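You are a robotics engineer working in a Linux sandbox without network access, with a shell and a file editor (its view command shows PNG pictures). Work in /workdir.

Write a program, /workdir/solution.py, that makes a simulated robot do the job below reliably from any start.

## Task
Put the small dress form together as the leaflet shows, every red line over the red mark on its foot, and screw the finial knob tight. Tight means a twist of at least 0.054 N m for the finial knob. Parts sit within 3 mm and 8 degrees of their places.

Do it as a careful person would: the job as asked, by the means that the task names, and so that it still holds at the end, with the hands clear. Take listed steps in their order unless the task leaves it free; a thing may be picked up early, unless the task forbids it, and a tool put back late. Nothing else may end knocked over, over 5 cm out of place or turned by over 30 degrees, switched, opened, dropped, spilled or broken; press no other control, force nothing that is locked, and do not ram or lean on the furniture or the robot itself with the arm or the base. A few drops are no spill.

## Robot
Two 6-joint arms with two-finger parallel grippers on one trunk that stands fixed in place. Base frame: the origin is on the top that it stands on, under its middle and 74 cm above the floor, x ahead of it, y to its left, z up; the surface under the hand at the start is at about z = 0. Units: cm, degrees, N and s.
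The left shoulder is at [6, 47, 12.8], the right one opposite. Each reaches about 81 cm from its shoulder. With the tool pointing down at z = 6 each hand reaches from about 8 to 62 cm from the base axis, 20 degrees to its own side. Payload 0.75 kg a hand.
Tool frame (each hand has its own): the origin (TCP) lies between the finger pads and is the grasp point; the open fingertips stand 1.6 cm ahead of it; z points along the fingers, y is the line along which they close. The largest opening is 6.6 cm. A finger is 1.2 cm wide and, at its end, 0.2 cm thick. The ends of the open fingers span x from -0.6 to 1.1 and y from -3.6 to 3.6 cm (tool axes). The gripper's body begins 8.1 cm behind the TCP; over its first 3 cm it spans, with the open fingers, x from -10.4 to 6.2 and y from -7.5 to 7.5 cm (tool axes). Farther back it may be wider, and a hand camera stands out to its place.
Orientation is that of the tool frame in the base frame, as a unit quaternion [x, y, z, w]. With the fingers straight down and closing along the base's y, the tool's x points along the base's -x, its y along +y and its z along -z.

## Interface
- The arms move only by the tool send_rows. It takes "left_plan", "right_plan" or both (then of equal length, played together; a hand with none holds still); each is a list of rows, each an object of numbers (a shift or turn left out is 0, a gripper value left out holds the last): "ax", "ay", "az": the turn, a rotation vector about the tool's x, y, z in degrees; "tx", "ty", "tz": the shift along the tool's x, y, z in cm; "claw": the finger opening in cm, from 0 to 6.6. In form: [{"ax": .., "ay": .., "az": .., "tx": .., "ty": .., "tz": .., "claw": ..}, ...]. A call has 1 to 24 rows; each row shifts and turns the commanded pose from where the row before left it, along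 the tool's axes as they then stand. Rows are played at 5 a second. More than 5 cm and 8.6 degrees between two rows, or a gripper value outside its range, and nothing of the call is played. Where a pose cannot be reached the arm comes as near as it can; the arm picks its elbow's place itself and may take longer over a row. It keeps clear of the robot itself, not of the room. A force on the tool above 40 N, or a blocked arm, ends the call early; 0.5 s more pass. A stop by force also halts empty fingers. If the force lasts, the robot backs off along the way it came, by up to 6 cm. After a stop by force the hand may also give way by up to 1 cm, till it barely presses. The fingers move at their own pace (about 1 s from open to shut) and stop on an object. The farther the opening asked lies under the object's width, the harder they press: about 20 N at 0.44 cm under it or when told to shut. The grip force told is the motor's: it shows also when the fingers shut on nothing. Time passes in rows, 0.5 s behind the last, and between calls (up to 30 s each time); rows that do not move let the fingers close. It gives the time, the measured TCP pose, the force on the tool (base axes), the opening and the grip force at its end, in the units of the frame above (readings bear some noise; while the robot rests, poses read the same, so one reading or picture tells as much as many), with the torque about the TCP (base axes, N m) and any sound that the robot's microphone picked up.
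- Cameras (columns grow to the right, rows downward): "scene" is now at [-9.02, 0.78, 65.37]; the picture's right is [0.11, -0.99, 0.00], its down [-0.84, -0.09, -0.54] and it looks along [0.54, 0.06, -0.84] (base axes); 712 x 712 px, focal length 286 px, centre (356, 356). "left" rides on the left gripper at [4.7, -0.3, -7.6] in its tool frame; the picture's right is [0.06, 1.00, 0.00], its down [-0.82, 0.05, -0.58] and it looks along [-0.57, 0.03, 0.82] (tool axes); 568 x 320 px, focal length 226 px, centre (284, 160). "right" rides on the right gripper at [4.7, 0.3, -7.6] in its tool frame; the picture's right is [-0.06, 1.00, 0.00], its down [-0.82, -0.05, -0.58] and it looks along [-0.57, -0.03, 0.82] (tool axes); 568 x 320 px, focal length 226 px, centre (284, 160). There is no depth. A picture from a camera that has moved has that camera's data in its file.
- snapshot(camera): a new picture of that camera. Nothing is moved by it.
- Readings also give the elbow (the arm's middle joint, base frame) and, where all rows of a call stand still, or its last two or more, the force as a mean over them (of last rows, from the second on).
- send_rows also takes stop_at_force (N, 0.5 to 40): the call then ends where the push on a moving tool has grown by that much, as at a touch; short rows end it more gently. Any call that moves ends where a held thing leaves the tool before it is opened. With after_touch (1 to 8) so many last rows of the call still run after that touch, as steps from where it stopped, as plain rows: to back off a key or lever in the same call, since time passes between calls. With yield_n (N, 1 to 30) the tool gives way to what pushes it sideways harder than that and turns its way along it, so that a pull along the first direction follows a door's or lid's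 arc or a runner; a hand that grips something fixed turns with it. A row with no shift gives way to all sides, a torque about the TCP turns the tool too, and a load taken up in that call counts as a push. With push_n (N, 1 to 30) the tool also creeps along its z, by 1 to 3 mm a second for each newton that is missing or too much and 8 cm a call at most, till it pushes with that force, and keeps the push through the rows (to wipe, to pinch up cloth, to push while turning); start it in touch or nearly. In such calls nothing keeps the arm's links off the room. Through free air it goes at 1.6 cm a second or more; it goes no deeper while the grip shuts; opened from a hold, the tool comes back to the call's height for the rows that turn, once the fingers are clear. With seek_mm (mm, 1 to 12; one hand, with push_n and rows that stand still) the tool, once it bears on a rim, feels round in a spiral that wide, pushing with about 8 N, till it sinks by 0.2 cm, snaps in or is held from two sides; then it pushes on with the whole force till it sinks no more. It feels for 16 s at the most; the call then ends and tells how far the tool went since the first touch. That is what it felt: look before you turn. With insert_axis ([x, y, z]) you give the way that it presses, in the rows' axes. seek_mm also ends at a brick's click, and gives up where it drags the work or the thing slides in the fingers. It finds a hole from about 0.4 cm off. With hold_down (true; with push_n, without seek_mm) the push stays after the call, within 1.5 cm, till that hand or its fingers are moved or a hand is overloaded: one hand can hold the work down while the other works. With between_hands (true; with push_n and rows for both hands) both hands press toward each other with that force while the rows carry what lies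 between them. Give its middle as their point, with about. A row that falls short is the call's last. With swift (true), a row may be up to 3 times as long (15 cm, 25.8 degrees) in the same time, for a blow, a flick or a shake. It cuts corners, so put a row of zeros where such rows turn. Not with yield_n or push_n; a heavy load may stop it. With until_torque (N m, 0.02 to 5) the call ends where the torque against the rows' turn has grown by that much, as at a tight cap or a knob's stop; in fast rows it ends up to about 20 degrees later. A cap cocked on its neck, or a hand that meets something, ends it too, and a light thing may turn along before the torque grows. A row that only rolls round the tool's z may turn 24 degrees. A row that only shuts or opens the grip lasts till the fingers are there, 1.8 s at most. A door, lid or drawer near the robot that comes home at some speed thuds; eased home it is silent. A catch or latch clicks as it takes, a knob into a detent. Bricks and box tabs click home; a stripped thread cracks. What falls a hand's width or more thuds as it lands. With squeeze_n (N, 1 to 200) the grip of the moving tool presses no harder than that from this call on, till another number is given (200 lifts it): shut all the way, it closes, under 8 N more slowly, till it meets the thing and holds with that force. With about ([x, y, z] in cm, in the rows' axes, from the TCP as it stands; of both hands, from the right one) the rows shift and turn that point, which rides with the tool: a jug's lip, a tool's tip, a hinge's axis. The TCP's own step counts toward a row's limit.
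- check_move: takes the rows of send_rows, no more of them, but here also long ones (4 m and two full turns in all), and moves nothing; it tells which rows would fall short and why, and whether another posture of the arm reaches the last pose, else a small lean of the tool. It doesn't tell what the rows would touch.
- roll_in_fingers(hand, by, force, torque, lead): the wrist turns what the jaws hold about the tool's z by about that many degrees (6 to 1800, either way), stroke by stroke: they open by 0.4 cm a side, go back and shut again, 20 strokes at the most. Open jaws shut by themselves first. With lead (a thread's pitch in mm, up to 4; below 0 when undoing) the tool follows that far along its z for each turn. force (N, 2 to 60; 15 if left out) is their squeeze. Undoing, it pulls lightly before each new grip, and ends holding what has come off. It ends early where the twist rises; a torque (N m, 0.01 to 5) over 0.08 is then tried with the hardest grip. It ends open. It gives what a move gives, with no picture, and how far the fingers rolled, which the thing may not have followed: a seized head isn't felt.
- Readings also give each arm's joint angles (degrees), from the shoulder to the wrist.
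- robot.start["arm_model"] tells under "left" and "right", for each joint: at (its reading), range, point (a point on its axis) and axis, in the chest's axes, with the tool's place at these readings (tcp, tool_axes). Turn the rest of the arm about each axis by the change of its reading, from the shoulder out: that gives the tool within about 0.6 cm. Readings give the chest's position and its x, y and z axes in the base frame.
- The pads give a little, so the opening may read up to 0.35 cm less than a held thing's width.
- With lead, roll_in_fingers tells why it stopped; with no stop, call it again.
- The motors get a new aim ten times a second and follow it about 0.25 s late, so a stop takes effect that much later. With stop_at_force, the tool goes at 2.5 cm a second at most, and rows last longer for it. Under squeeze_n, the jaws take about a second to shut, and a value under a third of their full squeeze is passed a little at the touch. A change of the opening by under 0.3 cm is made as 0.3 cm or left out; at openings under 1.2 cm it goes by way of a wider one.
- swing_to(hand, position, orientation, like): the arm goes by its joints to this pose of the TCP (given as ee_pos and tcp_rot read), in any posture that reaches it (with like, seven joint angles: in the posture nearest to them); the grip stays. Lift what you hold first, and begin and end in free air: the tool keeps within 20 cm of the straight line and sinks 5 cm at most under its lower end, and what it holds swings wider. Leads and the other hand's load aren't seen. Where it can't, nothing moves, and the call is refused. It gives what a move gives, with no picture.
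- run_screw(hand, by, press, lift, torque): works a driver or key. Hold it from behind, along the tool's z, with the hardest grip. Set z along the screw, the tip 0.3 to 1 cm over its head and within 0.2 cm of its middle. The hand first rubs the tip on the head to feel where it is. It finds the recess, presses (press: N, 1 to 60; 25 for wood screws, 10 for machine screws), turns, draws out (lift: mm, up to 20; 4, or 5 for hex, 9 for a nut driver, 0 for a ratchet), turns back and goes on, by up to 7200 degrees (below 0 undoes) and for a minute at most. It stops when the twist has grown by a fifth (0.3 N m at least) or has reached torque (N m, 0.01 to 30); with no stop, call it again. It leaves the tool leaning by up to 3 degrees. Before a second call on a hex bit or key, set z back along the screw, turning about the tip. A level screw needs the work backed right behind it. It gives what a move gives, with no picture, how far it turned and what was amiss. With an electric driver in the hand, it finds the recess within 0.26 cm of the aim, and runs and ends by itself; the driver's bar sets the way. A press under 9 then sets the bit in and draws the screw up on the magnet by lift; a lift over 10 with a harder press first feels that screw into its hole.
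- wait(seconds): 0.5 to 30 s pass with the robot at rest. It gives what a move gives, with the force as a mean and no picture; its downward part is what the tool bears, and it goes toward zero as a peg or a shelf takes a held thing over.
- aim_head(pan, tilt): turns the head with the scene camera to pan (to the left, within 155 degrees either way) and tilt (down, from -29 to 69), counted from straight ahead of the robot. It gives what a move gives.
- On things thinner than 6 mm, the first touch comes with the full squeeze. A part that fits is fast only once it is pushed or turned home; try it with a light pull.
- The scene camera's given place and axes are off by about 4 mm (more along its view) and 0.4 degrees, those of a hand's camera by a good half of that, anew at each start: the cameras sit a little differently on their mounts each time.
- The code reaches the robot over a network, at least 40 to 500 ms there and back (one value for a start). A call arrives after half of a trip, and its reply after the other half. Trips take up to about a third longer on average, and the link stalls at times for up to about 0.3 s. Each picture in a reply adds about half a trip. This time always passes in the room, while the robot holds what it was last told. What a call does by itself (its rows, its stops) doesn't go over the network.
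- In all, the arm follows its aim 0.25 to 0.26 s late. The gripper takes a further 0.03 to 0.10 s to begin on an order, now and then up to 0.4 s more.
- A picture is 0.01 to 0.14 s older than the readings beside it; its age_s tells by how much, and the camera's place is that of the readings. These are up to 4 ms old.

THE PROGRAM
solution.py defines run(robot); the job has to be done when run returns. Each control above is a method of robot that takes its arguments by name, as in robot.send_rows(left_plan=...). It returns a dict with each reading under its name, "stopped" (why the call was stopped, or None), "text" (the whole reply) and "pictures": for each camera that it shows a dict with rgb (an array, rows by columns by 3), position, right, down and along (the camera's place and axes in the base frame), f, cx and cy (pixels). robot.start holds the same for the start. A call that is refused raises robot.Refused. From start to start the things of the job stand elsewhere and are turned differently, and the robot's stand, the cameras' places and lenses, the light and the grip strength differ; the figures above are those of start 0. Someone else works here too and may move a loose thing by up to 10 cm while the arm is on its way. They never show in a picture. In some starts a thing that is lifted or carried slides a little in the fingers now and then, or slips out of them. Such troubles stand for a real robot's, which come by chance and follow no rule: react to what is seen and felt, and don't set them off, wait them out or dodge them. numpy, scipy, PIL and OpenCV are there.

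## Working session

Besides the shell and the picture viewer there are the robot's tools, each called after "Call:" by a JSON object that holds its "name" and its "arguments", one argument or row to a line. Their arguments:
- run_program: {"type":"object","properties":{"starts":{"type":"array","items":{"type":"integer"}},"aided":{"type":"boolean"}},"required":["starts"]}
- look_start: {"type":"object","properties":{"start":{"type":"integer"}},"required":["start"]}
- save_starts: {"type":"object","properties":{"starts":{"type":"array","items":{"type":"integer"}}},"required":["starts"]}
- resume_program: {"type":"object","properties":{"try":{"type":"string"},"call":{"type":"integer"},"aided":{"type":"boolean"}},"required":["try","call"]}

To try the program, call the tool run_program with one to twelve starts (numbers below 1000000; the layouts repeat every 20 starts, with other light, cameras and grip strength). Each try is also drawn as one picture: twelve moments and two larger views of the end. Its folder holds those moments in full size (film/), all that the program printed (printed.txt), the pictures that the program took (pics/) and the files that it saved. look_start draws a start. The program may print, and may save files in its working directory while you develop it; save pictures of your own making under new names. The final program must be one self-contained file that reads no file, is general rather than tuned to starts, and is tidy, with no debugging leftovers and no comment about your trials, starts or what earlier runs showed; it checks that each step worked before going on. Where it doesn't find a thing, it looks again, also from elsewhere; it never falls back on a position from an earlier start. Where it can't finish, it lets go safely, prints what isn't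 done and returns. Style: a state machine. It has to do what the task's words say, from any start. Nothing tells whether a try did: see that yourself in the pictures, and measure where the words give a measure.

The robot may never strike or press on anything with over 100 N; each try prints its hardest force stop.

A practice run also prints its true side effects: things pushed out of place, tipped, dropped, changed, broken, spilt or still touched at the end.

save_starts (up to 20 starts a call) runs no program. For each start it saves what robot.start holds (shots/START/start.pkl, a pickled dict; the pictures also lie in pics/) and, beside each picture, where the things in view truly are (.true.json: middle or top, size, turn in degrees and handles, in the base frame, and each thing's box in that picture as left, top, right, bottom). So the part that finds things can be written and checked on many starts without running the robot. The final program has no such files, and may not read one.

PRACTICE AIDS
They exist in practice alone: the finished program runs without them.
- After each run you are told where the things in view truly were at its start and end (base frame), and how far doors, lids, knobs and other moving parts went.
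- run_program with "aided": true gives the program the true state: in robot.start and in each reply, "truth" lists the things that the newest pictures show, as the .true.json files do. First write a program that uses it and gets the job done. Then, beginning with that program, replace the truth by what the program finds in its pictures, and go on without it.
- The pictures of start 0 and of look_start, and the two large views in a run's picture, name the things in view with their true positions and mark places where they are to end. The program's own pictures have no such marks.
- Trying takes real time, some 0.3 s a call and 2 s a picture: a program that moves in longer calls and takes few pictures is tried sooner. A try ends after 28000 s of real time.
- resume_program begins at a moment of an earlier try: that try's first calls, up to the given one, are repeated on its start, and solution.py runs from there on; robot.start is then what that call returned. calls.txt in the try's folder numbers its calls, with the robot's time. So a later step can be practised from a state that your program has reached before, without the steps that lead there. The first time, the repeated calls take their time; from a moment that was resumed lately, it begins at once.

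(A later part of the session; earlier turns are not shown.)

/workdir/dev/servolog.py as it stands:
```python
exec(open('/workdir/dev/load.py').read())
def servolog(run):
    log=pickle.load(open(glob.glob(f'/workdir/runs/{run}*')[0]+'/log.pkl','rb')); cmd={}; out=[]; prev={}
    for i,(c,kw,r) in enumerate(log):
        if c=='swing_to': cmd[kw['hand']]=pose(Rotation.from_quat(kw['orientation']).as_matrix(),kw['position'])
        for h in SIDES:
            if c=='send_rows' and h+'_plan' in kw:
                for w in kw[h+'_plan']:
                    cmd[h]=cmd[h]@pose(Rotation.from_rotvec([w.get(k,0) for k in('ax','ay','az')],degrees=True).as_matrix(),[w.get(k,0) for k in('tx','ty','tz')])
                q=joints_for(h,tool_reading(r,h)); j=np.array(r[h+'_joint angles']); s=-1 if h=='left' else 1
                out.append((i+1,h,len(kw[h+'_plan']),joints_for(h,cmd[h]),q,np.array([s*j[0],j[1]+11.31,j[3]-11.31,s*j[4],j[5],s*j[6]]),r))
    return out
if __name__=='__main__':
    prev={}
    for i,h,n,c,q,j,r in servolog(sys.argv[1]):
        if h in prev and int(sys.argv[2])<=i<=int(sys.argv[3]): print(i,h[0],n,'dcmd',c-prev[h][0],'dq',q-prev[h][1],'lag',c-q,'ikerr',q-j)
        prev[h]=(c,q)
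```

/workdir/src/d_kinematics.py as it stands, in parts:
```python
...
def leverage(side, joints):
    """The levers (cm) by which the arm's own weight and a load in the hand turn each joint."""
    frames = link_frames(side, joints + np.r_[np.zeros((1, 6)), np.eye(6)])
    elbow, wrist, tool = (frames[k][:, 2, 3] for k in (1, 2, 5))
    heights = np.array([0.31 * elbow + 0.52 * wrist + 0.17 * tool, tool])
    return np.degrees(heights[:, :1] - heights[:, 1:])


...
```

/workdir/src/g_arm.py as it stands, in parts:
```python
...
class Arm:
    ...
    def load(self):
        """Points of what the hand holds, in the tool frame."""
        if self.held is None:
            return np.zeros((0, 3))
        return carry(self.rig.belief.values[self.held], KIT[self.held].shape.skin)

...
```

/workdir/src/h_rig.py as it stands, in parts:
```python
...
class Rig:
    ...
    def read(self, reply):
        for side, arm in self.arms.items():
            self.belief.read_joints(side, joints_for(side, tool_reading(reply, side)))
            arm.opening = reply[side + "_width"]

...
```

Call:
{"name": "run_program", "arguments": {
  "starts": [0,5,6,19],
  "aided": true
}}

```text
start 0: the program ran to its end; ended at 33 s after 24 calls; force stops 1, the hardest at 40 N; side effects: form foot is still touched; picture: runs/010_start0/film.png
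truly, at the start (base frame, cm): dress form foot middle [39.1, 4.0, 2.3], turned -92.0 degrees; turned column middle [23.2, 3.9, 4.8], turned -149.0 degrees; hem cage middle [27.1, -8.7, 3.0], turned -32.0 degrees; hip section middle [38.9, -11.5, 3.5], turned 109.0 degrees; waist section middle [51.7, 32.7, 3.2], turned 19.0 degrees; bust section middle [46.0, 18.3, 3.6], turned -106.0 degrees; shoulder section middle [24.5, -22.5, 3.2], turned 169.0 degrees; neck section middle [41.5, 36.9, 2.5], turned 89.0 degrees; finial knob middle [34.4, -30.5, 2.2], turned 118.0 degrees; dress form work board middle [36.1, 4.1, 0.5], turned -92.0 degrees; dress form leaflet middle [65.5, 4.1, 13.3], turned -91.0 degrees
truly, at the end (base frame, cm): dress form foot middle [37.3, 5.1, 6.9], turned -83.0 degrees; turned column middle [23.2, 3.9, 4.8], turned -149.0 degrees; hem cage middle [27.1, -8.7, 3.0], turned -32.0 degrees; hip section middle [38.9, -11.5, 3.5], turned 109.0 degrees; waist section middle [51.7, 32.7, 3.2], turned 19.0 degrees; bust section middle [46.0, 18.3, 3.6], turned -106.0 degrees; shoulder section middle [24.5, -22.5, 3.2], turned 169.0 degrees; neck section middle [41.5, 36.9, 2.5], turned 89.0 degrees; finial knob middle [34.4, -30.5, 2.2], turned 118.0 degrees; dress form work board middle [36.1, 4.1, 0.5], turned -92.0 degrees; dress form leaflet middle [65.5, 4.1, 13.3], turned -91.0 degrees
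[2 1s] fingers True
[5 2s] fingers True
[10 11s] CHOOSE -> REACH foot left fits=False from [38.88  4.02] tilt 0 to [26.42 12.24] tilt 0 hand tilt 0/0 cpu 0.1
  [16] l foot n=153 share=0.83 moved=[0.04 0.02 0.02 0.07 0.07 0.01]
[16 22s] REACH -> GRASP  cpu 0.1
  [18] l foot n=152 share=0.78 moved=[ 0.01 -0.    0.    0.11  0.07  0.03]
  [22] l foot n=94 share=0.79 moved=[ 0.02  0.02 -0.03 -0.09 -0.05  0.23]
[22 29s] GRASP -> SET_DOWN foot w=1.2 inhand [ 0.02 -0.01 -0.11] cpu 0.1
  [24] send_rows -> stopped in row 7 (left hand): the force on the tool passed its limit at 40 N (the readings are from after the stop); the commanded pose is now the measured one | left joints allow a turn about the tool's z of: [50.0, -290.0] stops so far: 1, the hardest at 40 N stopped in row 7 (left hand): the force on the tool passed its limit at 40 N (the readings are from after the stop); the commanded pose is now the measured one
SET_DOWN: the left arm was stopped in row 7 (left hand): the force on the tool passed its limit at 40 N (the readings are from after the stop); the commanded pose is now the measured one
[24 33s] built []

start 5: the program ran to its end; ended at 33 s after 24 calls; force stops 0; side effects: form foot is still touched; picture: runs/010_start5/film.png
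truly, at the start (base frame, cm): dress form foot middle [36.0, 6.1, 2.3], turned 176.0 degrees; turned column middle [25.1, -8.6, 4.8], turned 69.0 degrees; hem cage middle [26.6, 18.5, 3.0], turned 164.0 degrees; hip section middle [49.5, -11.9, 3.5], turned -94.0 degrees; waist section middle [36.3, 41.4, 3.2], turned 66.0 degrees; bust section middle [43.5, 18.5, 3.6], turned 57.0 degrees; shoulder section middle [27.9, -25.3, 3.2], turned -8.0 degrees; neck section middle [51.5, 36.2, 2.5], turned 170.0 degrees; finial knob middle [36.5, -17.2, 2.2], turned -162.0 degrees; dress form work board middle [37.0, 8.5, 0.5], turned -89.0 degrees; dress form leaflet middle [65.3, 7.1, 13.3], turned -89.0 degrees
truly, at the end (base frame, cm): dress form foot middle [35.5, 9.1, 6.1], turned -166.0 degrees; turned column middle [25.1, -8.6, 4.8], turned 69.0 degrees; hem cage middle [26.6, 18.5, 3.0], turned 164.0 degrees; hip section middle [49.5, -11.9, 3.5], turned -94.0 degrees; waist section middle [36.3, 41.4, 3.2], turned 66.0 degrees; bust section middle [43.5, 18.5, 3.6], turned 57.0 degrees; shoulder section middle [27.9, -25.3, 3.2], turned -8.0 degrees; finial knob middle [36.5, -17.2, 2.2], turned -162.0 degrees; dress form work board middle [37.0, 8.5, 0.5], turned -89.0 degrees; dress form leaflet middle [65.3, 7.1, 13.3], turned -89.0 degrees
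[2 1s] fingers True
[5 2s] fingers True
[10 11s] CHOOSE -> REACH foot left fits=False from [36.08  6.07] tilt 0 to [28.26 28.21] tilt 0 hand tilt 0/0 cpu 0.1
  [16] l foot n=163 share=0.85 moved=[ 0.1   0.03  0.02 -0.02 -0.03  0.84]
[16 21s] REACH -> GRASP  cpu 0.1
  [18] l foot n=161 share=0.80 moved=[-0.    0.   -0.01 -0.07 -0.03  0.01]
  [22] l foot n=80 share=0.80 moved=[ 0.    0.01 -0.01  0.04  0.02  0.38]
[22 28s] GRASP -> SET_DOWN foot w=1.18 inhand [ 0.03  0.   -0.09] cpu 0.1
  [24] send_rows -> stopped in row 8 (left hand): the arm was blocked; the commanded pose is now the measured one | left joints allow a turn about the tool's z of: [60.0, -280.0] stops so far: 1 stopped in row 8 (left hand): the arm was blocked; the commanded pose is now the measured one
SET_DOWN: the left arm was stopped in row 8 (left hand): the arm was blocked; the commanded pose is now the measured one
[24 32s] built []

start 6: the program ran to its end; ended at 30 s after 23 calls; force stops 1, the hardest at 40 N; side effects: form foot is still touched; form foot does not stay where it was left; picture: runs/010_start6/film.png
truly, at the start (base frame, cm): dress form foot middle [46.2, -6.4, 2.3], turned 27.0 degrees; turned column middle [22.6, 1.3, 4.8], turned -145.0 degrees; hem cage middle [22.4, 14.3, 3.0], turned -7.0 degrees; hip section middle [47.4, -22.3, 3.5], turned 85.0 degrees; waist section middle [44.2, 34.7, 3.2], turned -52.0 degrees; bust section middle [40.5, 8.9, 3.6], turned 87.0 degrees; shoulder section middle [22.3, -24.1, 3.2], turned 148.0 degrees; neck section middle [33.7, 35.2, 2.5], turned 112.0 degrees; finial knob middle [47.9, -38.2, 2.2], turned -51.0 degrees; dress form work board middle [36.6, -2.7, 0.5], turned -91.0 degrees; dress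 form leaflet middle [65.8, -6.4, 13.3], turned -91.0 degrees
truly, at the end (base frame, cm): dress form foot middle [45.4, -7.2, 4.0], turned 27.0 degrees; turned column middle [22.6, 1.3, 4.8], turned -145.0 degrees; hem cage middle [22.4, 14.3, 3.0], turned -7.0 degrees; hip section middle [47.4, -22.3, 3.5], turned 85.0 degrees; waist section middle [44.2, 34.7, 3.2], turned -52.0 degrees; bust section middle [40.5, 8.9, 3.6], turned 87.0 degrees; shoulder section middle [22.3, -24.1, 3.2], turned 148.0 degrees; neck section middle [33.7, 35.2, 2.5], turned 112.0 degrees; dress form work board middle [36.6, -2.7, 0.5], turned -91.0 degrees; dress form leaflet middle [65.8, -6.4, 13.3], turned -91.0 degrees
[2 1s] fingers True
[5 2s] fingers True
[10 10s] CHOOSE -> REACH foot right fits=False from [46.05 -6.28] tilt 0 to [ 26.58 -10.23] tilt 0 hand tilt 0/0 cpu 0.0
  [16] r foot n=153 share=0.80 moved=[-0.04  0.11 -0.01  0.12  0.28 -0.48]
[16 22s] REACH -> GRASP  cpu 0.1
  [18] r foot n=149 share=0.78 moved=[ 0.02 -0.    0.02 -0.17 -0.13  0.1 ]
  [22] r foot n=75 share=0.70 moved=[-0.04 -0.   -0.04  0.08  0.11 -0.77]
[22 28s] GRASP -> SET_DOWN foot w=1.18 inhand [-0.03  0.02 -0.01] cpu 0.1
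  [23] send_rows -> stopped in row 6 (right hand): the force on the tool passed its limit at 40 N (the readings are from after the stop); the commanded pose is now the measured one | right joints allow a turn about the tool's z of: [330.0, -10.0] stops so far: 1, the hardest at 40 N stopped in row 6 (right hand): the force on the tool passed its limit at 40 N (the readings are from after the stop); the commanded pose is now the measured one
SET_DOWN: the right arm was stopped in row 6 (right hand): the force on the tool passed its limit at 40 N (the readings are from after the stop); the commanded pose is now the measured one
[23 30s] built []

start 19: the program ran to its end; ended at 38 s after 27 calls; force stops 1, the hardest at 40 N; side effects: form foot is still touched; picture: runs/010_start19/film.png
truly, at the start (base frame, cm): dress form foot middle [35.9, -0.6, 2.3], turned -92.0 degrees; turned column middle [23.6, 3.2, 4.8], turned 106.0 degrees; hem cage middle [18.7, -6.7, 3.0], turned 86.0 degrees; hip section middle [42.3, -14.7, 3.5], turned -114.0 degrees; waist section middle [41.1, 27.6, 3.2], turned -126.0 degrees; bust section middle [35.7, 10.0, 3.6], turned -11.0 degrees; shoulder section middle [23.8, -21.7, 3.2], turned -20.0 degrees; neck section middle [39.9, 36.4, 2.5], turned 137.0 degrees; finial knob middle [37.3, -32.4, 2.2], turned 84.0 degrees; dress form work board middle [32.9, -0.5, 0.5], turned -92.0 degrees; dress form leaflet middle [61.5, 1.0, 13.3], turned -90.0 degrees
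truly, at the end (base frame, cm): dress form foot middle [34.7, 0.3, 4.0], turned -92.0 degrees; turned column middle [23.6, 3.2, 4.8], turned 106.0 degrees; hem cage middle [18.7, -6.7, 3.0], turned 86.0 degrees; hip section middle [42.3, -14.7, 3.5], turned -114.0 degrees; waist section middle [41.1, 27.6, 3.2], turned -126.0 degrees; bust section middle [35.7, 10.0, 3.6], turned -11.0 degrees; shoulder section middle [23.8, -21.7, 3.2], turned -20.0 degrees; neck section middle [39.9, 36.4, 2.5], turned 137.0 degrees; finial knob middle [37.3, -32.4, 2.2], turned 84.0 degrees; dress form work board middle [32.9, -0.5, 0.5], turned -92.0 degrees; dress form leaflet middle [61.5, 1.0, 13.3], turned -90.0 degrees
[2 1s] fingers True
[5 2s] fingers True
[10 13s] CHOOSE -> REACH foot left fits=False from [35.87 -0.58] tilt 0 to [23.55 14.48] tilt 0 hand tilt 0/0 cpu 0.0
  [16] l foot n=150 share=0.81 moved=[ 0.04  0.03  0.03 -0.15  0.06  0.09]
[16 25s] REACH -> GRASP  cpu 0.1
  [18] l foot n=140 share=0.74 moved=[ 0.01  0.01 -0.01  0.11 -0.14 -0.36]
  [26] l foot n=65 share=0.77 moved=[-0.01 -0.08  0.01 -0.23  0.24  0.29]
[26 36s] GRASP -> SET_DOWN foot w=1.18 inhand [ 0.04 -0.   -0.1 ] cpu 0.1
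  [27] send_rows -> stopped in row 7 (left hand): the force on the tool passed its limit at 40 N (the readings are from after the stop); the commanded pose is now the measured one | left joints allow a turn about the tool's z of: [320.0, -20.0] stops so far: 1, the hardest at 40 N stopped in row 7 (left hand): the force on the tool passed its limit at 40 N (the readings are from after the stop); the commanded pose is now the measured one
SET_DOWN: the left arm was stopped in row 7 (left hand): the force on the tool passed its limit at 40 N (the readings are from after the stop); the commanded pose is now the measured one
[27 38s] built []
```

```bash
cd /workdir; python - <<'P'
import pickle,numpy as np
np.set_printoptions(precision=2,suppress=True,linewidth=200)
log=pickle.load(open('runs/010_start6/log.pkl','rb'))
for i in (19,20,22):
    c,kw,r=log[i]; print(i+1,c)
    for w in kw['right_plan'][:10]: print('   ',np.array(list(w.values())))
    print('  ',r['right_ee_pos'],r['right_joint angles'],r['right_contact_force'],r['right_wrist_torque'])
P
```

```text
20 send_rows
    [0.]
    []
   [45.97, -6.05, 4.29] [46.9, 50.9, 0.0, 44.5, -3.4, 83.6, -161.6] [2.0, 1.9, 6.1] [-0.11, 0.1, 0.05]
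21 send_rows
    [ 0.9  -0.06 -4.01  1.64  4.03  0.35]
    [ 0.01  0.01 -0.25 -0.    0.    0.02]
    [ 0.02  0.02 -0.5  -0.    0.    0.05]
    [ 0.02  0.03 -0.71 -0.    0.    0.07]
    [ 0.02  0.03 -0.67 -0.    0.    0.07]
    [ 0.01  0.02 -0.43 -0.   -0.    0.04]
    [ 0.01  0.01 -0.21 -0.   -0.    0.02]
    [ 0.    0.   -0.1  -0.   -0.    0.01]
   [45.86, -6.18, 6.27] [46.9, 50.9, 0.0, 40.7, -3.4, 88.3, -161.5] [5.4, 7.0, -13.1] [0.07, -0.11, 0.02]
23 send_rows
    [-0.16  0.25  0.2  -0.14 -0.23  0.02]
    [-0.09  0.05 -0.48 -0.   -0.01  0.03]
    [-0.19  0.11 -0.96 -0.   -0.02  0.06]
    [-0.47  0.12 -1.92  0.01 -0.03 -0.01]
    [-0.49  0.26 -1.89 -0.01 -0.04  0.12]
    [-0.27  0.14 -0.94 -0.   -0.02  0.06]
    [-0.14  0.07 -0.47 -0.   -0.01  0.03]
    [-0.07  0.04 -0.23 -0.   -0.01  0.02]
   [45.38, -6.85, 5.99] [46.7, 51.0, 0.0, 41.1, -3.3, 90.1, -161.7] [0.7, 0.1, -5.6] [-0.07, 0.07, 0.04]
```

View /workdir/runs/010_start6/film.png

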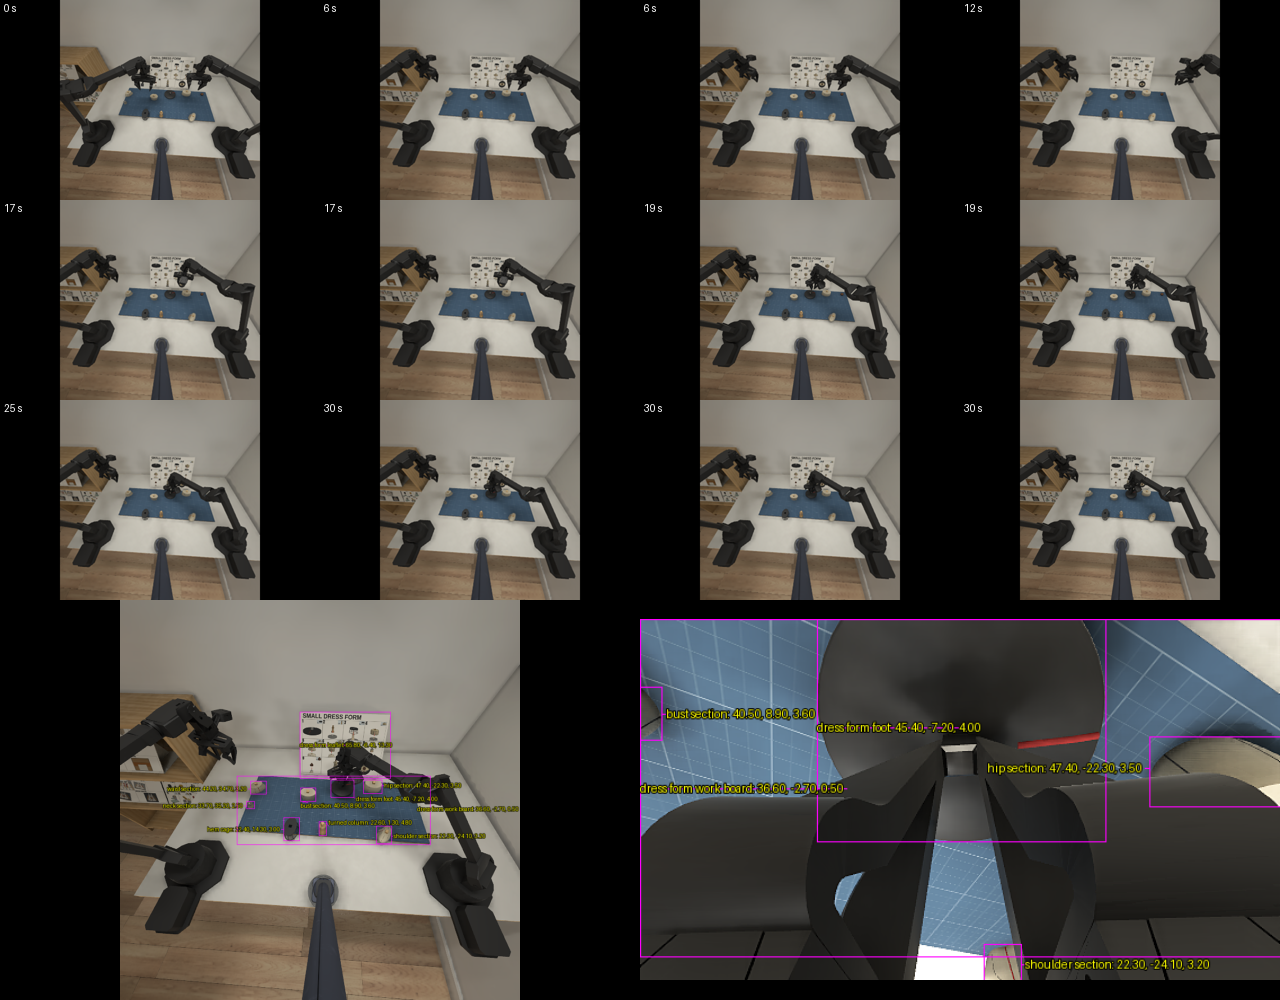

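```bash
cd /workdir; cat > /tmp/s2.py <<'P'
exec(open('/workdir/dev/servolog.py').read().split("if __name__")[0])
for run,lo,hi in (('010_start0',19,30),('010_start5',19,30),('010_start19',23,30),('008_start0',19,29)):
    print(run)
    for i,h,n,c,q,j,r in servolog(run):
        if lo<=i<=hi: print(i,h[0],n,'cmd',c[:3],'q',q[:3],'lev',leverage(h,q)[:,1],r[h+'_contact_force'],r['stopped'] and r['stopped'][:18])
P
python /tmp/s2.py
```

```text
010_start0
19 l 4 cmd [-52.71  52.78  49.84] q [-52.78  53.24  49.54] lev [44.88 54.26] [0.7, -1.4, 1.7] None
20 l 2 cmd [-52.71  52.78  49.84] q [-52.81  53.4   49.55] lev [44.91 54.24] [-1.3, 2.0, 5.0] None
21 l 6 cmd [-52.83  48.46  45.42] q [-52.82  53.26  47.13] lev [44.97 53.96] [5.4, -8.0, -13.6] None
23 l 10 cmd [-52.9   47.8   33.46] q [-52.82  52.94  35.44] lev [45.15 53.89] [9.1, -11.0, -14.2] None
24 l 24 cmd [-60.11  19.23  81.1 ] q [-53.72  53.08  41.41] lev [44.91 52.55] [-6.1, 8.3, -9.8] stopped in row 7 (
010_start5
19 l 4 cmd [-53.71  45.73  62.31] q [-53.91  46.25  62.14] lev [41.82 50.39] [-0.4, 0.2, 2.1] None
20 l 2 cmd [-53.71  45.73  62.31] q [-53.92  46.32  62.21] lev [41.83 50.39] [1.2, -1.0, 5.5] None
21 l 6 cmd [-53.84  41.27  58.23] q [-53.87  46.17  59.72] lev [41.97 50.19] [5.4, -8.1, -15.5] None
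23 l 10 cmd [-53.71  39.65  47.89] q [-53.89  46.12  49.39] lev [42.5  50.17] [10.3, -15.1, -14.6] None
24 l 24 cmd [-44.9   15.97  84.16] q [-52.37  45.99  55.77] lev [41.84 48.14] [-4.1, 4.7, -9.0] stopped in row 8 (
010_start19
23 l 1 cmd [-57.34  58.69  38.71] q [-57.48  59.17  38.65] lev [46.87 55.96] [-0.6, 1.4, 1.0] None
24 l 2 cmd [-57.34  58.69  38.71] q [-57.52  59.46  38.51] lev [46.9  55.84] [-4.4, 6.4, 3.0] None
25 l 6 cmd [-57.46  54.89  33.03] q [-57.48  59.45  34.21] lev [47.04 55.87] [3.0, -4.5, -13.8] None
27 l 10 cmd [-57.25  48.74  32.18] q [-58.1   59.26  35.67] lev [46.74 54.54] [1.3, -1.7, -6.3] stopped in row 7 (
008_start0
20 l 2 cmd [-52.25  53.94  47.78] q [-52.12  54.27  47.92] lev [45.25 54.66] [-0.4, 1.1, 4.6] None
21 l 8 cmd [-52.09  50.5   42.45] q [-52.11  54.15  43.99] lev [45.36 54.28] [0.5, -1.5, -12.1] None
23 l 24 cmd [-63.99  54.75  39.02] q [-63.76  56.    40.35] lev [46.09 55.45] [-5.6, 10.8, -9.5] None
24 l 2 cmd [-64.2   54.77  38.96] q [-64.1   56.08  40.21] lev [46.12 55.52] [-5.6, 10.2, -9.2] None
25 l 1 cmd [-63.82  54.97  41.99] q [-63.93  56.24  42.47] lev [46.06 55.48] [1.0, -1.3, -6.7] None
26 l 4 cmd [-64.22  55.43  42.88] q [-63.99  56.7   43.02] lev [46.16 55.64] [0.3, -0.7, -6.0] None
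27 l 2 cmd [-64.22  55.43  42.88] q [-64.07  56.73  43.23] lev [46.17 55.74] [3.6, -6.6, 1.3] None
28 l 8 cmd [-64.07  52.15  36.85] q [-64.01  54.65  37.38] lev [45.95 56.04] [-0.1, -0.6, -3.9] None
29 l 2 cmd [-64.07  52.15  36.85] q [-64.    54.44  37.26] lev [45.91 56.07] [2.7, -4.2, -0.8] None
```

```bash
cd /workdir; ls; wc -l src/* dev/*; cat build.sh
```

```text
build.sh
dev
pics
runs
shots
solution.py
src
start0
       99 src/a_geometry.py
      156 src/b_shape.py
      193 src/c_view.py
       78 src/d_kinematics.py
      112 src/e_belief.py
      184 src/f_parts.py
      177 src/g_arm.py
      224 src/h_rig.py
      186 src/k_plans.py
      275 src/m_job.py
        2 dev/P_bust.pkl
        0 dev/P_cage.pkl
        1 dev/P_column.pkl
        0 dev/P_foot.pkl
        0 dev/P_hip.pkl
        0 dev/P_knob.pkl
        1 dev/P_neck.pkl
        0 dev/P_shoulder.pkl
        1 dev/P_waist.pkl
        1 dev/Q_cage.pkl
        2 dev/Q_column.pkl
        1 dev/Q_foot.pkl
        1 dev/Q_knob.pkl
        0 dev/Q_neck.pkl
        1 dev/Q_torso.pkl
       46 dev/base.py
      478 dev/cams004.pkl
   194137 dev/data.pkl
       11 dev/data2.py
       18 dev/e1.py
       33 dev/e2.py
       24 dev/e3.py
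       47 dev/e4.py
       26 dev/e5.py
       29 dev/fake.py
       41 dev/fingerfit.py
       66 dev/grid.py
       51 dev/kin.py
       28 dev/load.py
       38 dev/mkdata.py
        9 dev/mont.py
        6 dev/ov.py
       22 dev/plantest.py
       17 dev/servolog.py
      108 dev/shapefit.py
       70 dev/shapefit2.py
       24 dev/shapes0.py
       64 dev/trace.py
       21 dev/util.py
      102 dev/x1.py
       27 dev/x2.py
       42 dev/x3.py
       77 dev/xbase.py
   197357 total
#!/bin/bash
# usage: build.sh [extra dev files]
cd /workdir
python - "$@" <<'P'
import glob,sys
parts=[open(f).read().strip('\n') for f in sorted(glob.glob('src/[a-z]_*.py'))+sys.argv[1:]]
open('solution.py','w').write('\n\n\n'.join(parts)+'\n')
P
python -c "import ast;ast.parse(open('solution.py').read())"
```

```bash
cd /workdir; cat src/a_geometry.py src/b_shape.py src/c_view.py
```

```text
import itertools
from dataclasses import dataclass
from enum import Enum
from functools import cached_property

import cv2
import numpy as np
from scipy.interpolate import PchipInterpolator
from scipy.sparse.csgraph import dijkstra
from scipy.spatial.distance import cdist
from scipy.spatial.transform import Rotation

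# ----------------------------------------------------------------------------
# Rigid poses (4 x 4 matrices, cm and degrees)
# ----------------------------------------------------------------------------

UP = np.array([0.0, 0.0, 1.0])


def pose(rot=None, pos=(0.0, 0.0, 0.0)):
    out = np.eye(4)
    if rot is not None:
        out[:3, :3] = rot
    out[:3, 3] = pos
    return out


def shift(x=0.0, y=0.0, z=0.0):
    return pose(pos=(x, y, z))


def turn(axis, degrees):
    """The pose that turns about the x, y or z axis (0, 1 or 2)."""
    c, s = np.cos(np.radians(degrees)), np.sin(np.radians(degrees))
    i, j = (axis + 1) % 3, (axis + 2) % 3
    out = np.eye(4)
    out[i, i], out[i, j], out[j, i], out[j, j] = c, -s, s, c
    return out


def inverse(T):
    return pose(T[:3, :3].T, -T[:3, :3].T @ T[:3, 3])


def carry(T, points):
    return np.asarray(points) @ T[:3, :3].T + T[:3, 3]


def nudged(T, step):
    """T shifted by step[:3] and turned about its origin by step[3:] (outer axes)."""
    rot = cv2.Rodrigues(np.radians(np.asarray(step[3:], float)))[0]
    return pose(rot @ T[:3, :3], T[:3, 3] + step[:3])


def offset(T, ref):
    """The step that nudges ref into T."""
    rot = Rotation.from_matrix(T[:3, :3] @ ref[:3, :3].T)
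    return np.r_[T[:3, 3] - ref[:3, 3], rot.as_rotvec(degrees=True)]


def norm(v):
    return np.linalg.norm(v, axis=-1)


def unit(v):
    return v / np.maximum(norm(v), 1e-9)[..., None]


def wrap(degrees, period=360.0):
    return (degrees + period / 2) % period - period / 2


def bearing(v):
    return float(np.degrees(np.arctan2(v[1], v[0])))


def tilt_of(T):
    return float(np.degrees(np.arccos(np.clip(T[2, 2], -1, 1))))


def yaw_of(T):
    return bearing((T[0, 0] + T[1, 1], T[1, 0] - T[0, 1]))


def levelled(T):
    return shift(*T[:3, 3]) @ turn(2, yaw_of(T))


def spread(cm, degrees):
    """A pose covariance from standard deviations (one number or three of each)."""
    return np.diag(np.r_[np.broadcast_to(cm, 3), np.broadcast_to(degrees, 3)] ** 2.0)


def lever(arm):
    """Maps a pose step to the step of a point at arm from the origin."""
    out = np.eye(6)
    out[:3, 3:] = np.radians(np.cross(np.eye(3), arm).T)
    return out


# ----------------------------------------------------------------------------
# Shapes: surfaces, edges and painted lines that a camera can be matched to
# ----------------------------------------------------------------------------

OUTLINE, CREASE, DARK_LINE, RED_LINE, LIGHT_LINE = range(5)
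ANGLES = np.radians(np.arange(0, 360, 5.0))
LAYER = 0.05


def ring(radius, z):
    return np.stack([radius * np.cos(ANGLES), radius * np.sin(ANGLES), z + 0 * ANGLES], -1)


def between(a, b, count):
    """Evenly spread points that keep off both ends."""
    t = (np.arange(count)[:, None] + 0.5) / count
    return np.asarray(a) * (1 - t) + np.asarray(b) * t


class Shape:
    """A body round its z axis, which stands on z = 0 and faces -y."""

    def __init__(self, height):
        self.height = height
        self.pairs = np.zeros((0, 4, 3))  # neighbours on the surface: point, normal, point, normal
        self.lines = np.zeros((0, 3, 3))  # point, tangent, surface normal (0 for a wire)
        self.line_kinds = np.zeros(0, int)
        self.red = None  # points and normals along the red mark, if it has one
        self.radii = np.zeros((int(np.ceil(height / LAYER)), len(ANGLES)))
        self.layers = (np.arange(len(self.radii)) + 0.5) * LAYER

    def add_pairs(self, p1, n1, p2, n2):
        new = np.stack(np.broadcast_arrays(p1, n1, p2, n2), -2).reshape(-1, 4, 3)
        self.pairs = np.concatenate([self.pairs, new])

    def add_line(self, points, normals, kind):
        tangents = unit(np.gradient(points, axis=0))
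        new = np.stack(np.broadcast_arrays(points, tangents, normals), -2)
        self.lines = np.concatenate([self.lines, new])
        self.line_kinds = np.r_[self.line_kinds, [kind] * len(new)]

    def add_solid(self, *runs):
        """Runs of rings from the bottom up. Each is smooth, with an edge where two meet."""
        runs = [np.array(run) for run in runs]
        below = -UP
        for run in runs:
            around = np.roll(run, -1, 1) - np.roll(run, 1, 1)
            normals = unit(np.cross(around, np.gradient(run, axis=0)))
            self.add_pairs(run[0], below, run[0], normals[0])
            self.add_pairs(run[:-1], normals[:-1], run[1:], normals[1:])
            self.add_pairs(run[1:-1], normals[1:-1],
                           np.roll(run, 1, 1)[1:-1], np.roll(normals, 1, 1)[1:-1])
            below = normals[-1]
        self.add_pairs(runs[-1][-1], below, runs[-1][-1], UP)
        rings = np.concatenate(runs)
        radii = [np.interp(ANGLES, np.arctan2(r[:, 1], r[:, 0]), norm(r[:, :2]), period=2 * np.pi)
                 for r in rings]
        layered = [np.interp(self.layers, rings[:, 0, 2], column, 0, 0) for column in np.transpose(radii)]
        self.radii = np.maximum(self.radii, np.transpose(layered))

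    def add_lathe(self, *runs):
        """Runs of (radius, z), turned round the axis."""
        solid = []
        for run in map(np.array, runs):
            legs = [np.linspace(a, b, 2 + int(norm(b - a) / 0.25), endpoint=False) for a, b in zip(run, run[1:])]
            solid.append([ring(r, z) for r, z in np.concatenate([*legs, run[-1:]])])
        self.add_solid(*solid)

    def add_peg(self, half, z0, z1, chamfer):
        inner, z = half - chamfer, z1 - chamfer
        for quarter in range(4):
            rot = turn(2, 90 * quarter)[:3, :3]
            side, beside, slope = rot[:, 0], rot[:, 1], unit(rot[:, 0] + UP)
            for a, b, n1, n2 in (((half, half, z0), (half, half, z), side, beside),
                                 ((half, -half, z0), (half, half, z0), UP, side),
                                 ((half, -half, z), (half, half, z), side, slope),
                                 ((inner, -inner, z1), (inner, inner, z1), slope, UP)):
                points = between(a, b, 6) @ rot.T
                self.add_pairs(points, n1, points, n2)
        within = (self.layers > z0) & (self.layers < z1)
        halves = half - np.maximum(self.layers[within, None] - z, 0)
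        self.radii[within] = halves / np.maximum(abs(np.cos(ANGLES)), abs(np.sin(ANGLES)))

    def add_socket(self, half, z, facing):
        """The rim of a square hole in the level face at z that looks up (1) or down (-1)."""
        for quarter in range(4):
            rot = turn(2, 90 * quarter)[:3, :3]
            points = between((half, -half, z), (half, half, z), 8) @ rot.T
            self.add_pairs(points, facing * UP, points, unit(facing * UP - 0.1 * rot[:, 0]))

    def depth(self, points):
        """How far points lie inside, measured toward the axis; negative outside."""
        layer = np.floor(points[..., 2] / LAYER).astype(int)
        sector = np.rint(np.arctan2(points[..., 1], points[..., 0]) / ANGLES[1]).astype(int)
        radius = self.radii[np.clip(layer, 0, len(self.radii) - 1), sector % len(ANGLES)]
        ends = np.minimum(points[..., 2], self.height - points[..., 2])
        return np.minimum(radius - np.hypot(points[..., 0], points[..., 1]), ends)

    @cached_property
    def skin(self):
        """Points all over the surface, about 1 cm apart."""
        points = np.concatenate([self.pairs[:, 0], self.lines[:, 0]])
        return points[np.unique(np.floor(points) @ (1, 64, 4096), return_index=True)[1]]

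    @cached_property
    def drums(self):
        """Upright elliptic drums (half axes, bottom, top) that enclose the body."""
        points = np.concatenate([self.pairs[:, 0], self.lines[:, 0]])
        cuts = np.linspace(0, self.height, 2 + int(self.height / 1.2))
        bands = [(points[abs(points[:, 2] - (low + high) / 2) <= (high - low) / 2 + 1e-6], low, high)
                 for low, high in zip(cuts, cuts[1:])]
        return np.array([(*np.maximum(abs(band[:, :2]).max(0), 0.85), low, high)
                         for band, low, high in bands])

    def distance(self, points):
        """Roughly how far points (own frame) are from the body."""
        a, b, low, high = self.drums.T
        x, y, z = points[..., :1], points[..., 1:2], points[..., 2:]
        radial = np.hypot(x, y) * (1 - 1 / np.maximum(np.hypot(x / a, y / b), 1e-6))
        axial = np.maximum(low - z, z - high)
        outside = np.hypot(np.maximum(radial, 0), np.maximum(axial, 0))
        return (outside + np.minimum(np.maximum(radial, axial), 0)).min(-1)

    def hides(self, points, eye):
        """Which points (own frame) lie behind the body as seen from eye."""
        reach = np.hypot(self.radii.max(), self.height / 2)
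        rays = unit(eye - points)
        to_middle = UP * self.height / 2 - points
        middle = (to_middle * rays).sum(1)
        half_chord = np.sqrt(np.maximum(reach ** 2 - norm(to_middle) ** 2 + middle ** 2, 0))
        near, far = np.maximum(middle - half_chord, 0.15), middle + half_chord
        test = (half_chord > 0) & (far > near)
        steps = np.linspace(near[test], far[test], 32).T
        hidden = np.zeros(len(points), bool)
        marched = points[test, None] + steps[..., None] * rays[test, None]
        hidden[test] = (self.depth(marched) > 0.04).any(1)
        return hidden

    def edges(self, eye):
        """Edge points that face eye: points, normals of their planes of sight, kinds."""
        p1, n1, p2, n2 = self.pairs.transpose(1, 0, 2)
        f1, f2 = ((eye - p1) * n1).sum(1), ((eye - p2) * n2).sum(1)
        rim = f1 * f2 < 0
        t = (f1[rim] / (f1[rim] - f2[rim]))[:, None]
        rim_points = p1[rim] * (1 - t) + p2[rim] * t
        rim_normals = unit(n1[rim] * (1 - t) + n2[rim] * t)
        fold = (f1 > 0) & (f2 > 0) & (p1 == p2).all(1)
        points, tangents, normals = self.lines.transpose(1, 0, 2)
        seen = (unit(eye - points) * normals).sum(1) >= 0.3 * norm(normals)
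        inner = np.concatenate([p1[fold], points[seen]])
        along = np.concatenate([np.cross(n1[fold], n2[fold]), tangents[seen]])
        kinds = np.r_[[OUTLINE] * rim.sum(), [CREASE] * fold.sum(), self.line_kinds[seen]]
        return (np.concatenate([rim_points, inner]),
                np.concatenate([rim_normals, unit(np.cross(along, eye - inner))]), kinds.astype(int))

# ----------------------------------------------------------------------------
# Matching a shape to a picture
# ----------------------------------------------------------------------------

STEP = 0.5  # pixels between the samples across an edge
PIXEL_NOISE = 0.6
BOARD_COLOUR = np.array([62.0, 80.0, 96.0])
BLUE = 0.17  # the least blueness of the board


def sample(image, spots):
    flat = np.ascontiguousarray(spots.reshape(len(spots), -1, 2), np.float32)
    values = cv2.remap(image, flat, None, cv2.INTER_LINEAR, borderMode=cv2.BORDER_REPLICATE)
    return values.reshape(spots.shape[:-1] + image.shape[2:])


def redness(tone):
    return tone[..., 0] - tone[..., 1]


def blueness(tone):
    return tone[..., 2] - tone[..., 0]


@dataclass
class Marks:
    """Edge points of a shape as a camera should see them (camera frame)."""
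    points: np.ndarray
    planes: np.ndarray
    kinds: np.ndarray

    def __getitem__(self, keep):
        return Marks(self.points[keep], self.planes[keep], self.kinds[keep])

    @property
    def across(self):
        return unit(self.planes[:, :2])


@dataclass
class Fit:
    pose: np.ndarray  # of the shape, in the camera frame
    information: np.ndarray  # what the picture alone tells about that pose
    pull: np.ndarray  # the gradient that goes with the information
    marks: Marks
    support: np.ndarray  # from 0 to 1 for each mark

    def share(self, *kinds):
        chosen = np.isin(self.marks.kinds, kinds or (OUTLINE, DARK_LINE, RED_LINE, LIGHT_LINE))
        return self.support[chosen].sum() / (chosen.sum() + 3)


def colour_gains(rgb):
    """Gains that give the work board the same colour in every camera."""
    smooth = cv2.blur(rgb.astype(np.float32), (5, 5)) + 1
    ratio = smooth[..., 2] / smooth[..., 0]
    board = (ratio > 1.2) & (smooth[..., 2] > 50)
    if board.mean() < 0.005:
        return np.ones(3, np.float32)
    return (BOARD_COLOUR / np.median(smooth[board], axis=0)).astype(np.float32)


class View:
    def __init__(self, picture, gains):
        self.light = cv2.GaussianBlur((picture["rgb"].astype(np.float32) * gains) ** 2, (0, 0), 0.6)
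        self.rgb = np.sqrt(self.light)
        self.focal = picture["f"]
        self.middle = np.array([picture["cx"], picture["cy"]]) - 0.5
        axes = np.array([picture["right"], picture["down"], picture["along"]]).T
        self.told = pose(Rotation.from_matrix(axes).as_matrix(), picture["position"])
        self.tone = np.log(self.rgb + 25)
        self.covered = np.zeros(self.rgb.shape[:2], np.uint8)

    def project(self, points):
        return points[..., :2] / np.maximum(points[..., 2:], 0.5) * self.focal + self.middle

    def shows(self, points):
        spots = np.rint(self.project(points)).astype(int)
        limit = np.array(self.covered.shape[::-1]) - 4
        inside = ((spots > 2) & (spots < limit)).all(-1) & (points[..., 2] > 2)
        spots = np.clip(spots, 0, limit)
        return inside & (self.covered[spots[..., 1], spots[..., 0]] == 0)

    def cover(self, spots):
        """Rules out the convex region round these pixels."""
        hull = cv2.convexHull(np.rint(spots).astype(np.int32))
        cv2.fillConvexPoly(self.covered, hull, 1)
        cv2.polylines(self.covered, [hull], True, 1, 5)

    def marks(self, shape, place, others=(), gap=2.5):
        """The visible edge points of shape at place; others are (shape, place) that may hide it."""
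        points, planes, kinds = shape.edges(inverse(place)[:3, 3])
        marks = Marks(carry(place, points), planes @ place[:3, :3].T, kinds)
        marks = marks[self.shows(marks.points)]
        cells = np.floor(self.project(marks.points) / gap) @ (8, 8192) + marks.kinds
        marks = marks[np.unique(cells, return_index=True)[1]]
        for body, where in [(shape, place), *others]:
            back = inverse(where)
            marks = marks[~body.hides(carry(back, marks.points), back[:3, 3])]
        return marks

    def peaks(self, marks, reach):
        """Places and strengths of the edges and lines that lie across each mark."""
        pad = 7
        count = 2 * int(reach / STEP) + 3
        steps = (np.arange(count + 2 * pad) - (count - 1) / 2 - pad) * STEP
        across = marks.across
        spots = self.project(marks.points)[:, None] + steps[:, None] * across[:, None]
        along = (across @ [[0, 1], [-1, 0]])[:, None]
        light = sum(sample(self.light, spots + k * along) for k in (-1, 0, 1)) / 3
        tone = np.log(np.sqrt(light) + 25)

        def at(values, k):
            return values[:, pad + k:pad + k + count]

        shape = norm(at(light, 2) - at(light, -2))
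        strength = np.minimum(1.5 * norm(at(tone, 2) - at(tone, -2)), norm(at(tone, 5) - at(tone, -5)))
        on_board = blueness(at(tone, -5)) > BLUE
        strength[on_board & (marks.kinds == OUTLINE)[:, None]] *= 0.3
        for kind, values, side, gain in ((DARK_LINE, -tone.mean(2), 4, 1.5),
                                         (RED_LINE, redness(tone), 7, 1.5),
                                         (LIGHT_LINE, tone[..., :2].mean(2), 5, 2.0)):
            rows = marks.kinds == kind
            values = values[rows]
            core = (at(values, -1) + at(values, 0) + at(values, 1)) / 3
            shape[rows] = core - (at(values, -side) + at(values, side)) / 2
            strength[rows] = gain * (core - np.maximum(at(values, -side), at(values, side)))
        strength[~(blueness(at(tone, 6) + at(tone, -6)) > 2 * BLUE)
                 & (marks.kinds == LIGHT_LINE)[:, None]] = 0
        left, mid, right = shape[:, :-2], shape[:, 1:-1], shape[:, 2:]
        top = (mid > left) & (mid >= right)
        finer = 0.5 * (left - right) / np.minimum(left - 2 * mid + right, -1e-6)
        places = steps[pad + 1:-pad - 1] + STEP * np.where(top, finer, 0)
        strength = np.maximum(strength[:, 1:-1], 0) ** 2
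        return places, top * strength / (strength + 0.08 ** 2)

    def slopes(self, marks, origin):
        """How far each mark moves across its edge for a pose step of the shape at origin."""
        scale = self.focal / marks.points[:, 2] / norm(marks.planes[:, :2])
        push = marks.planes * scale[:, None]
        return np.c_[push, np.radians(np.cross(marks.points - origin, push))]

    def best_guess(self, marks, place, covariance, rng):
        """The step within covariance that brings the marks nearest to edges."""
        slopes = self.slopes(marks, place[:3, 3])
        doubt = np.sqrt(((slopes @ covariance) * slopes).sum(1))
        reach = float(np.clip(2.5 * np.quantile(doubt, 0.8), 3, 40))
        places, strengths = self.peaks(marks, reach)
        root = np.linalg.cholesky(covariance + 1e-9 * np.eye(6))
        slopes = slopes @ root
        draws = rng.normal(size=(600, 6)) * rng.uniform(0.2, 1.3, (600, 1))
        draws[0] = 0
        columns = np.arange(len(slopes))
        for blur in np.geomspace(max(reach / 6, 1), 0.8, 4):
            width = 2 * int(3 * blur / STEP) + 1
            bell = np.exp(-0.5 * ((np.arange(width) - width // 2) * STEP / blur) ** 2)
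            score = np.zeros_like(strengths)
            padded = np.pad(strengths, ((0, 0), (width // 2, width // 2)))
            for k in range(width):
                np.maximum(score, bell[k] * padded[:, k:k + score.shape[1]], out=score)
            score[:, [0, -1]] = 0
            cells = np.rint(draws @ slopes.T / STEP).astype(int) + score.shape[1] // 2
            total = score[columns, np.clip(cells, 0, score.shape[1] - 1)].sum(1)
            best = draws[np.argsort((draws ** 2).sum(1) - total)[:20]]
            local = np.linalg.inv(np.eye(6) + slopes.T @ slopes / len(slopes) / (0.6 * blur) ** 2)
            draws = np.repeat(best, 20, 0) + rng.normal(size=(400, 6)) @ np.linalg.cholesky(local).T
            draws[::20] = best
        return root @ best[0]

    def fit(self, shape, expected, covariance, others=()):
        """Fits shape near the expected pose. Gives None where too little of it is in view."""
        marks = self.marks(shape, expected, others, gap=4)
        if len(marks.kinds) < 12:
            return None
        place = nudged(expected, self.best_guess(marks, expected, covariance, np.random.default_rng(0)))
        prior = np.linalg.inv(covariance + 1e-9 * np.eye(6))
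        for widths in ((2.5, 2.0, 1.5, 1.2), (1.2, 1.0, 0.8, 0.8)):
            marks = self.marks(shape, place, others)
            if len(marks.kinds) < 12:
                return None
            places, strengths = self.peaks(marks, 2.5 * widths[0])
            slopes = self.slopes(marks, place[:3, 3])
            rows, step, start = np.arange(len(slopes)), np.zeros(6), offset(place, expected)
            for width in widths:
                misses = places - (slopes @ step)[:, None]
                weights = strengths * np.exp(-0.5 * (misses / width) ** 2)
                chosen = weights.argmax(1)
                support = weights[rows, chosen]
                weighted = slopes.T * support / PIXEL_NOISE ** 2
                information, pull = weighted @ slopes, weighted @ places[rows, chosen]
                step = np.linalg.solve(information + prior, pull - prior @ start)
            place = nudged(place, step)
        return Fit(place, information, pull - information @ step, marks, support)
```

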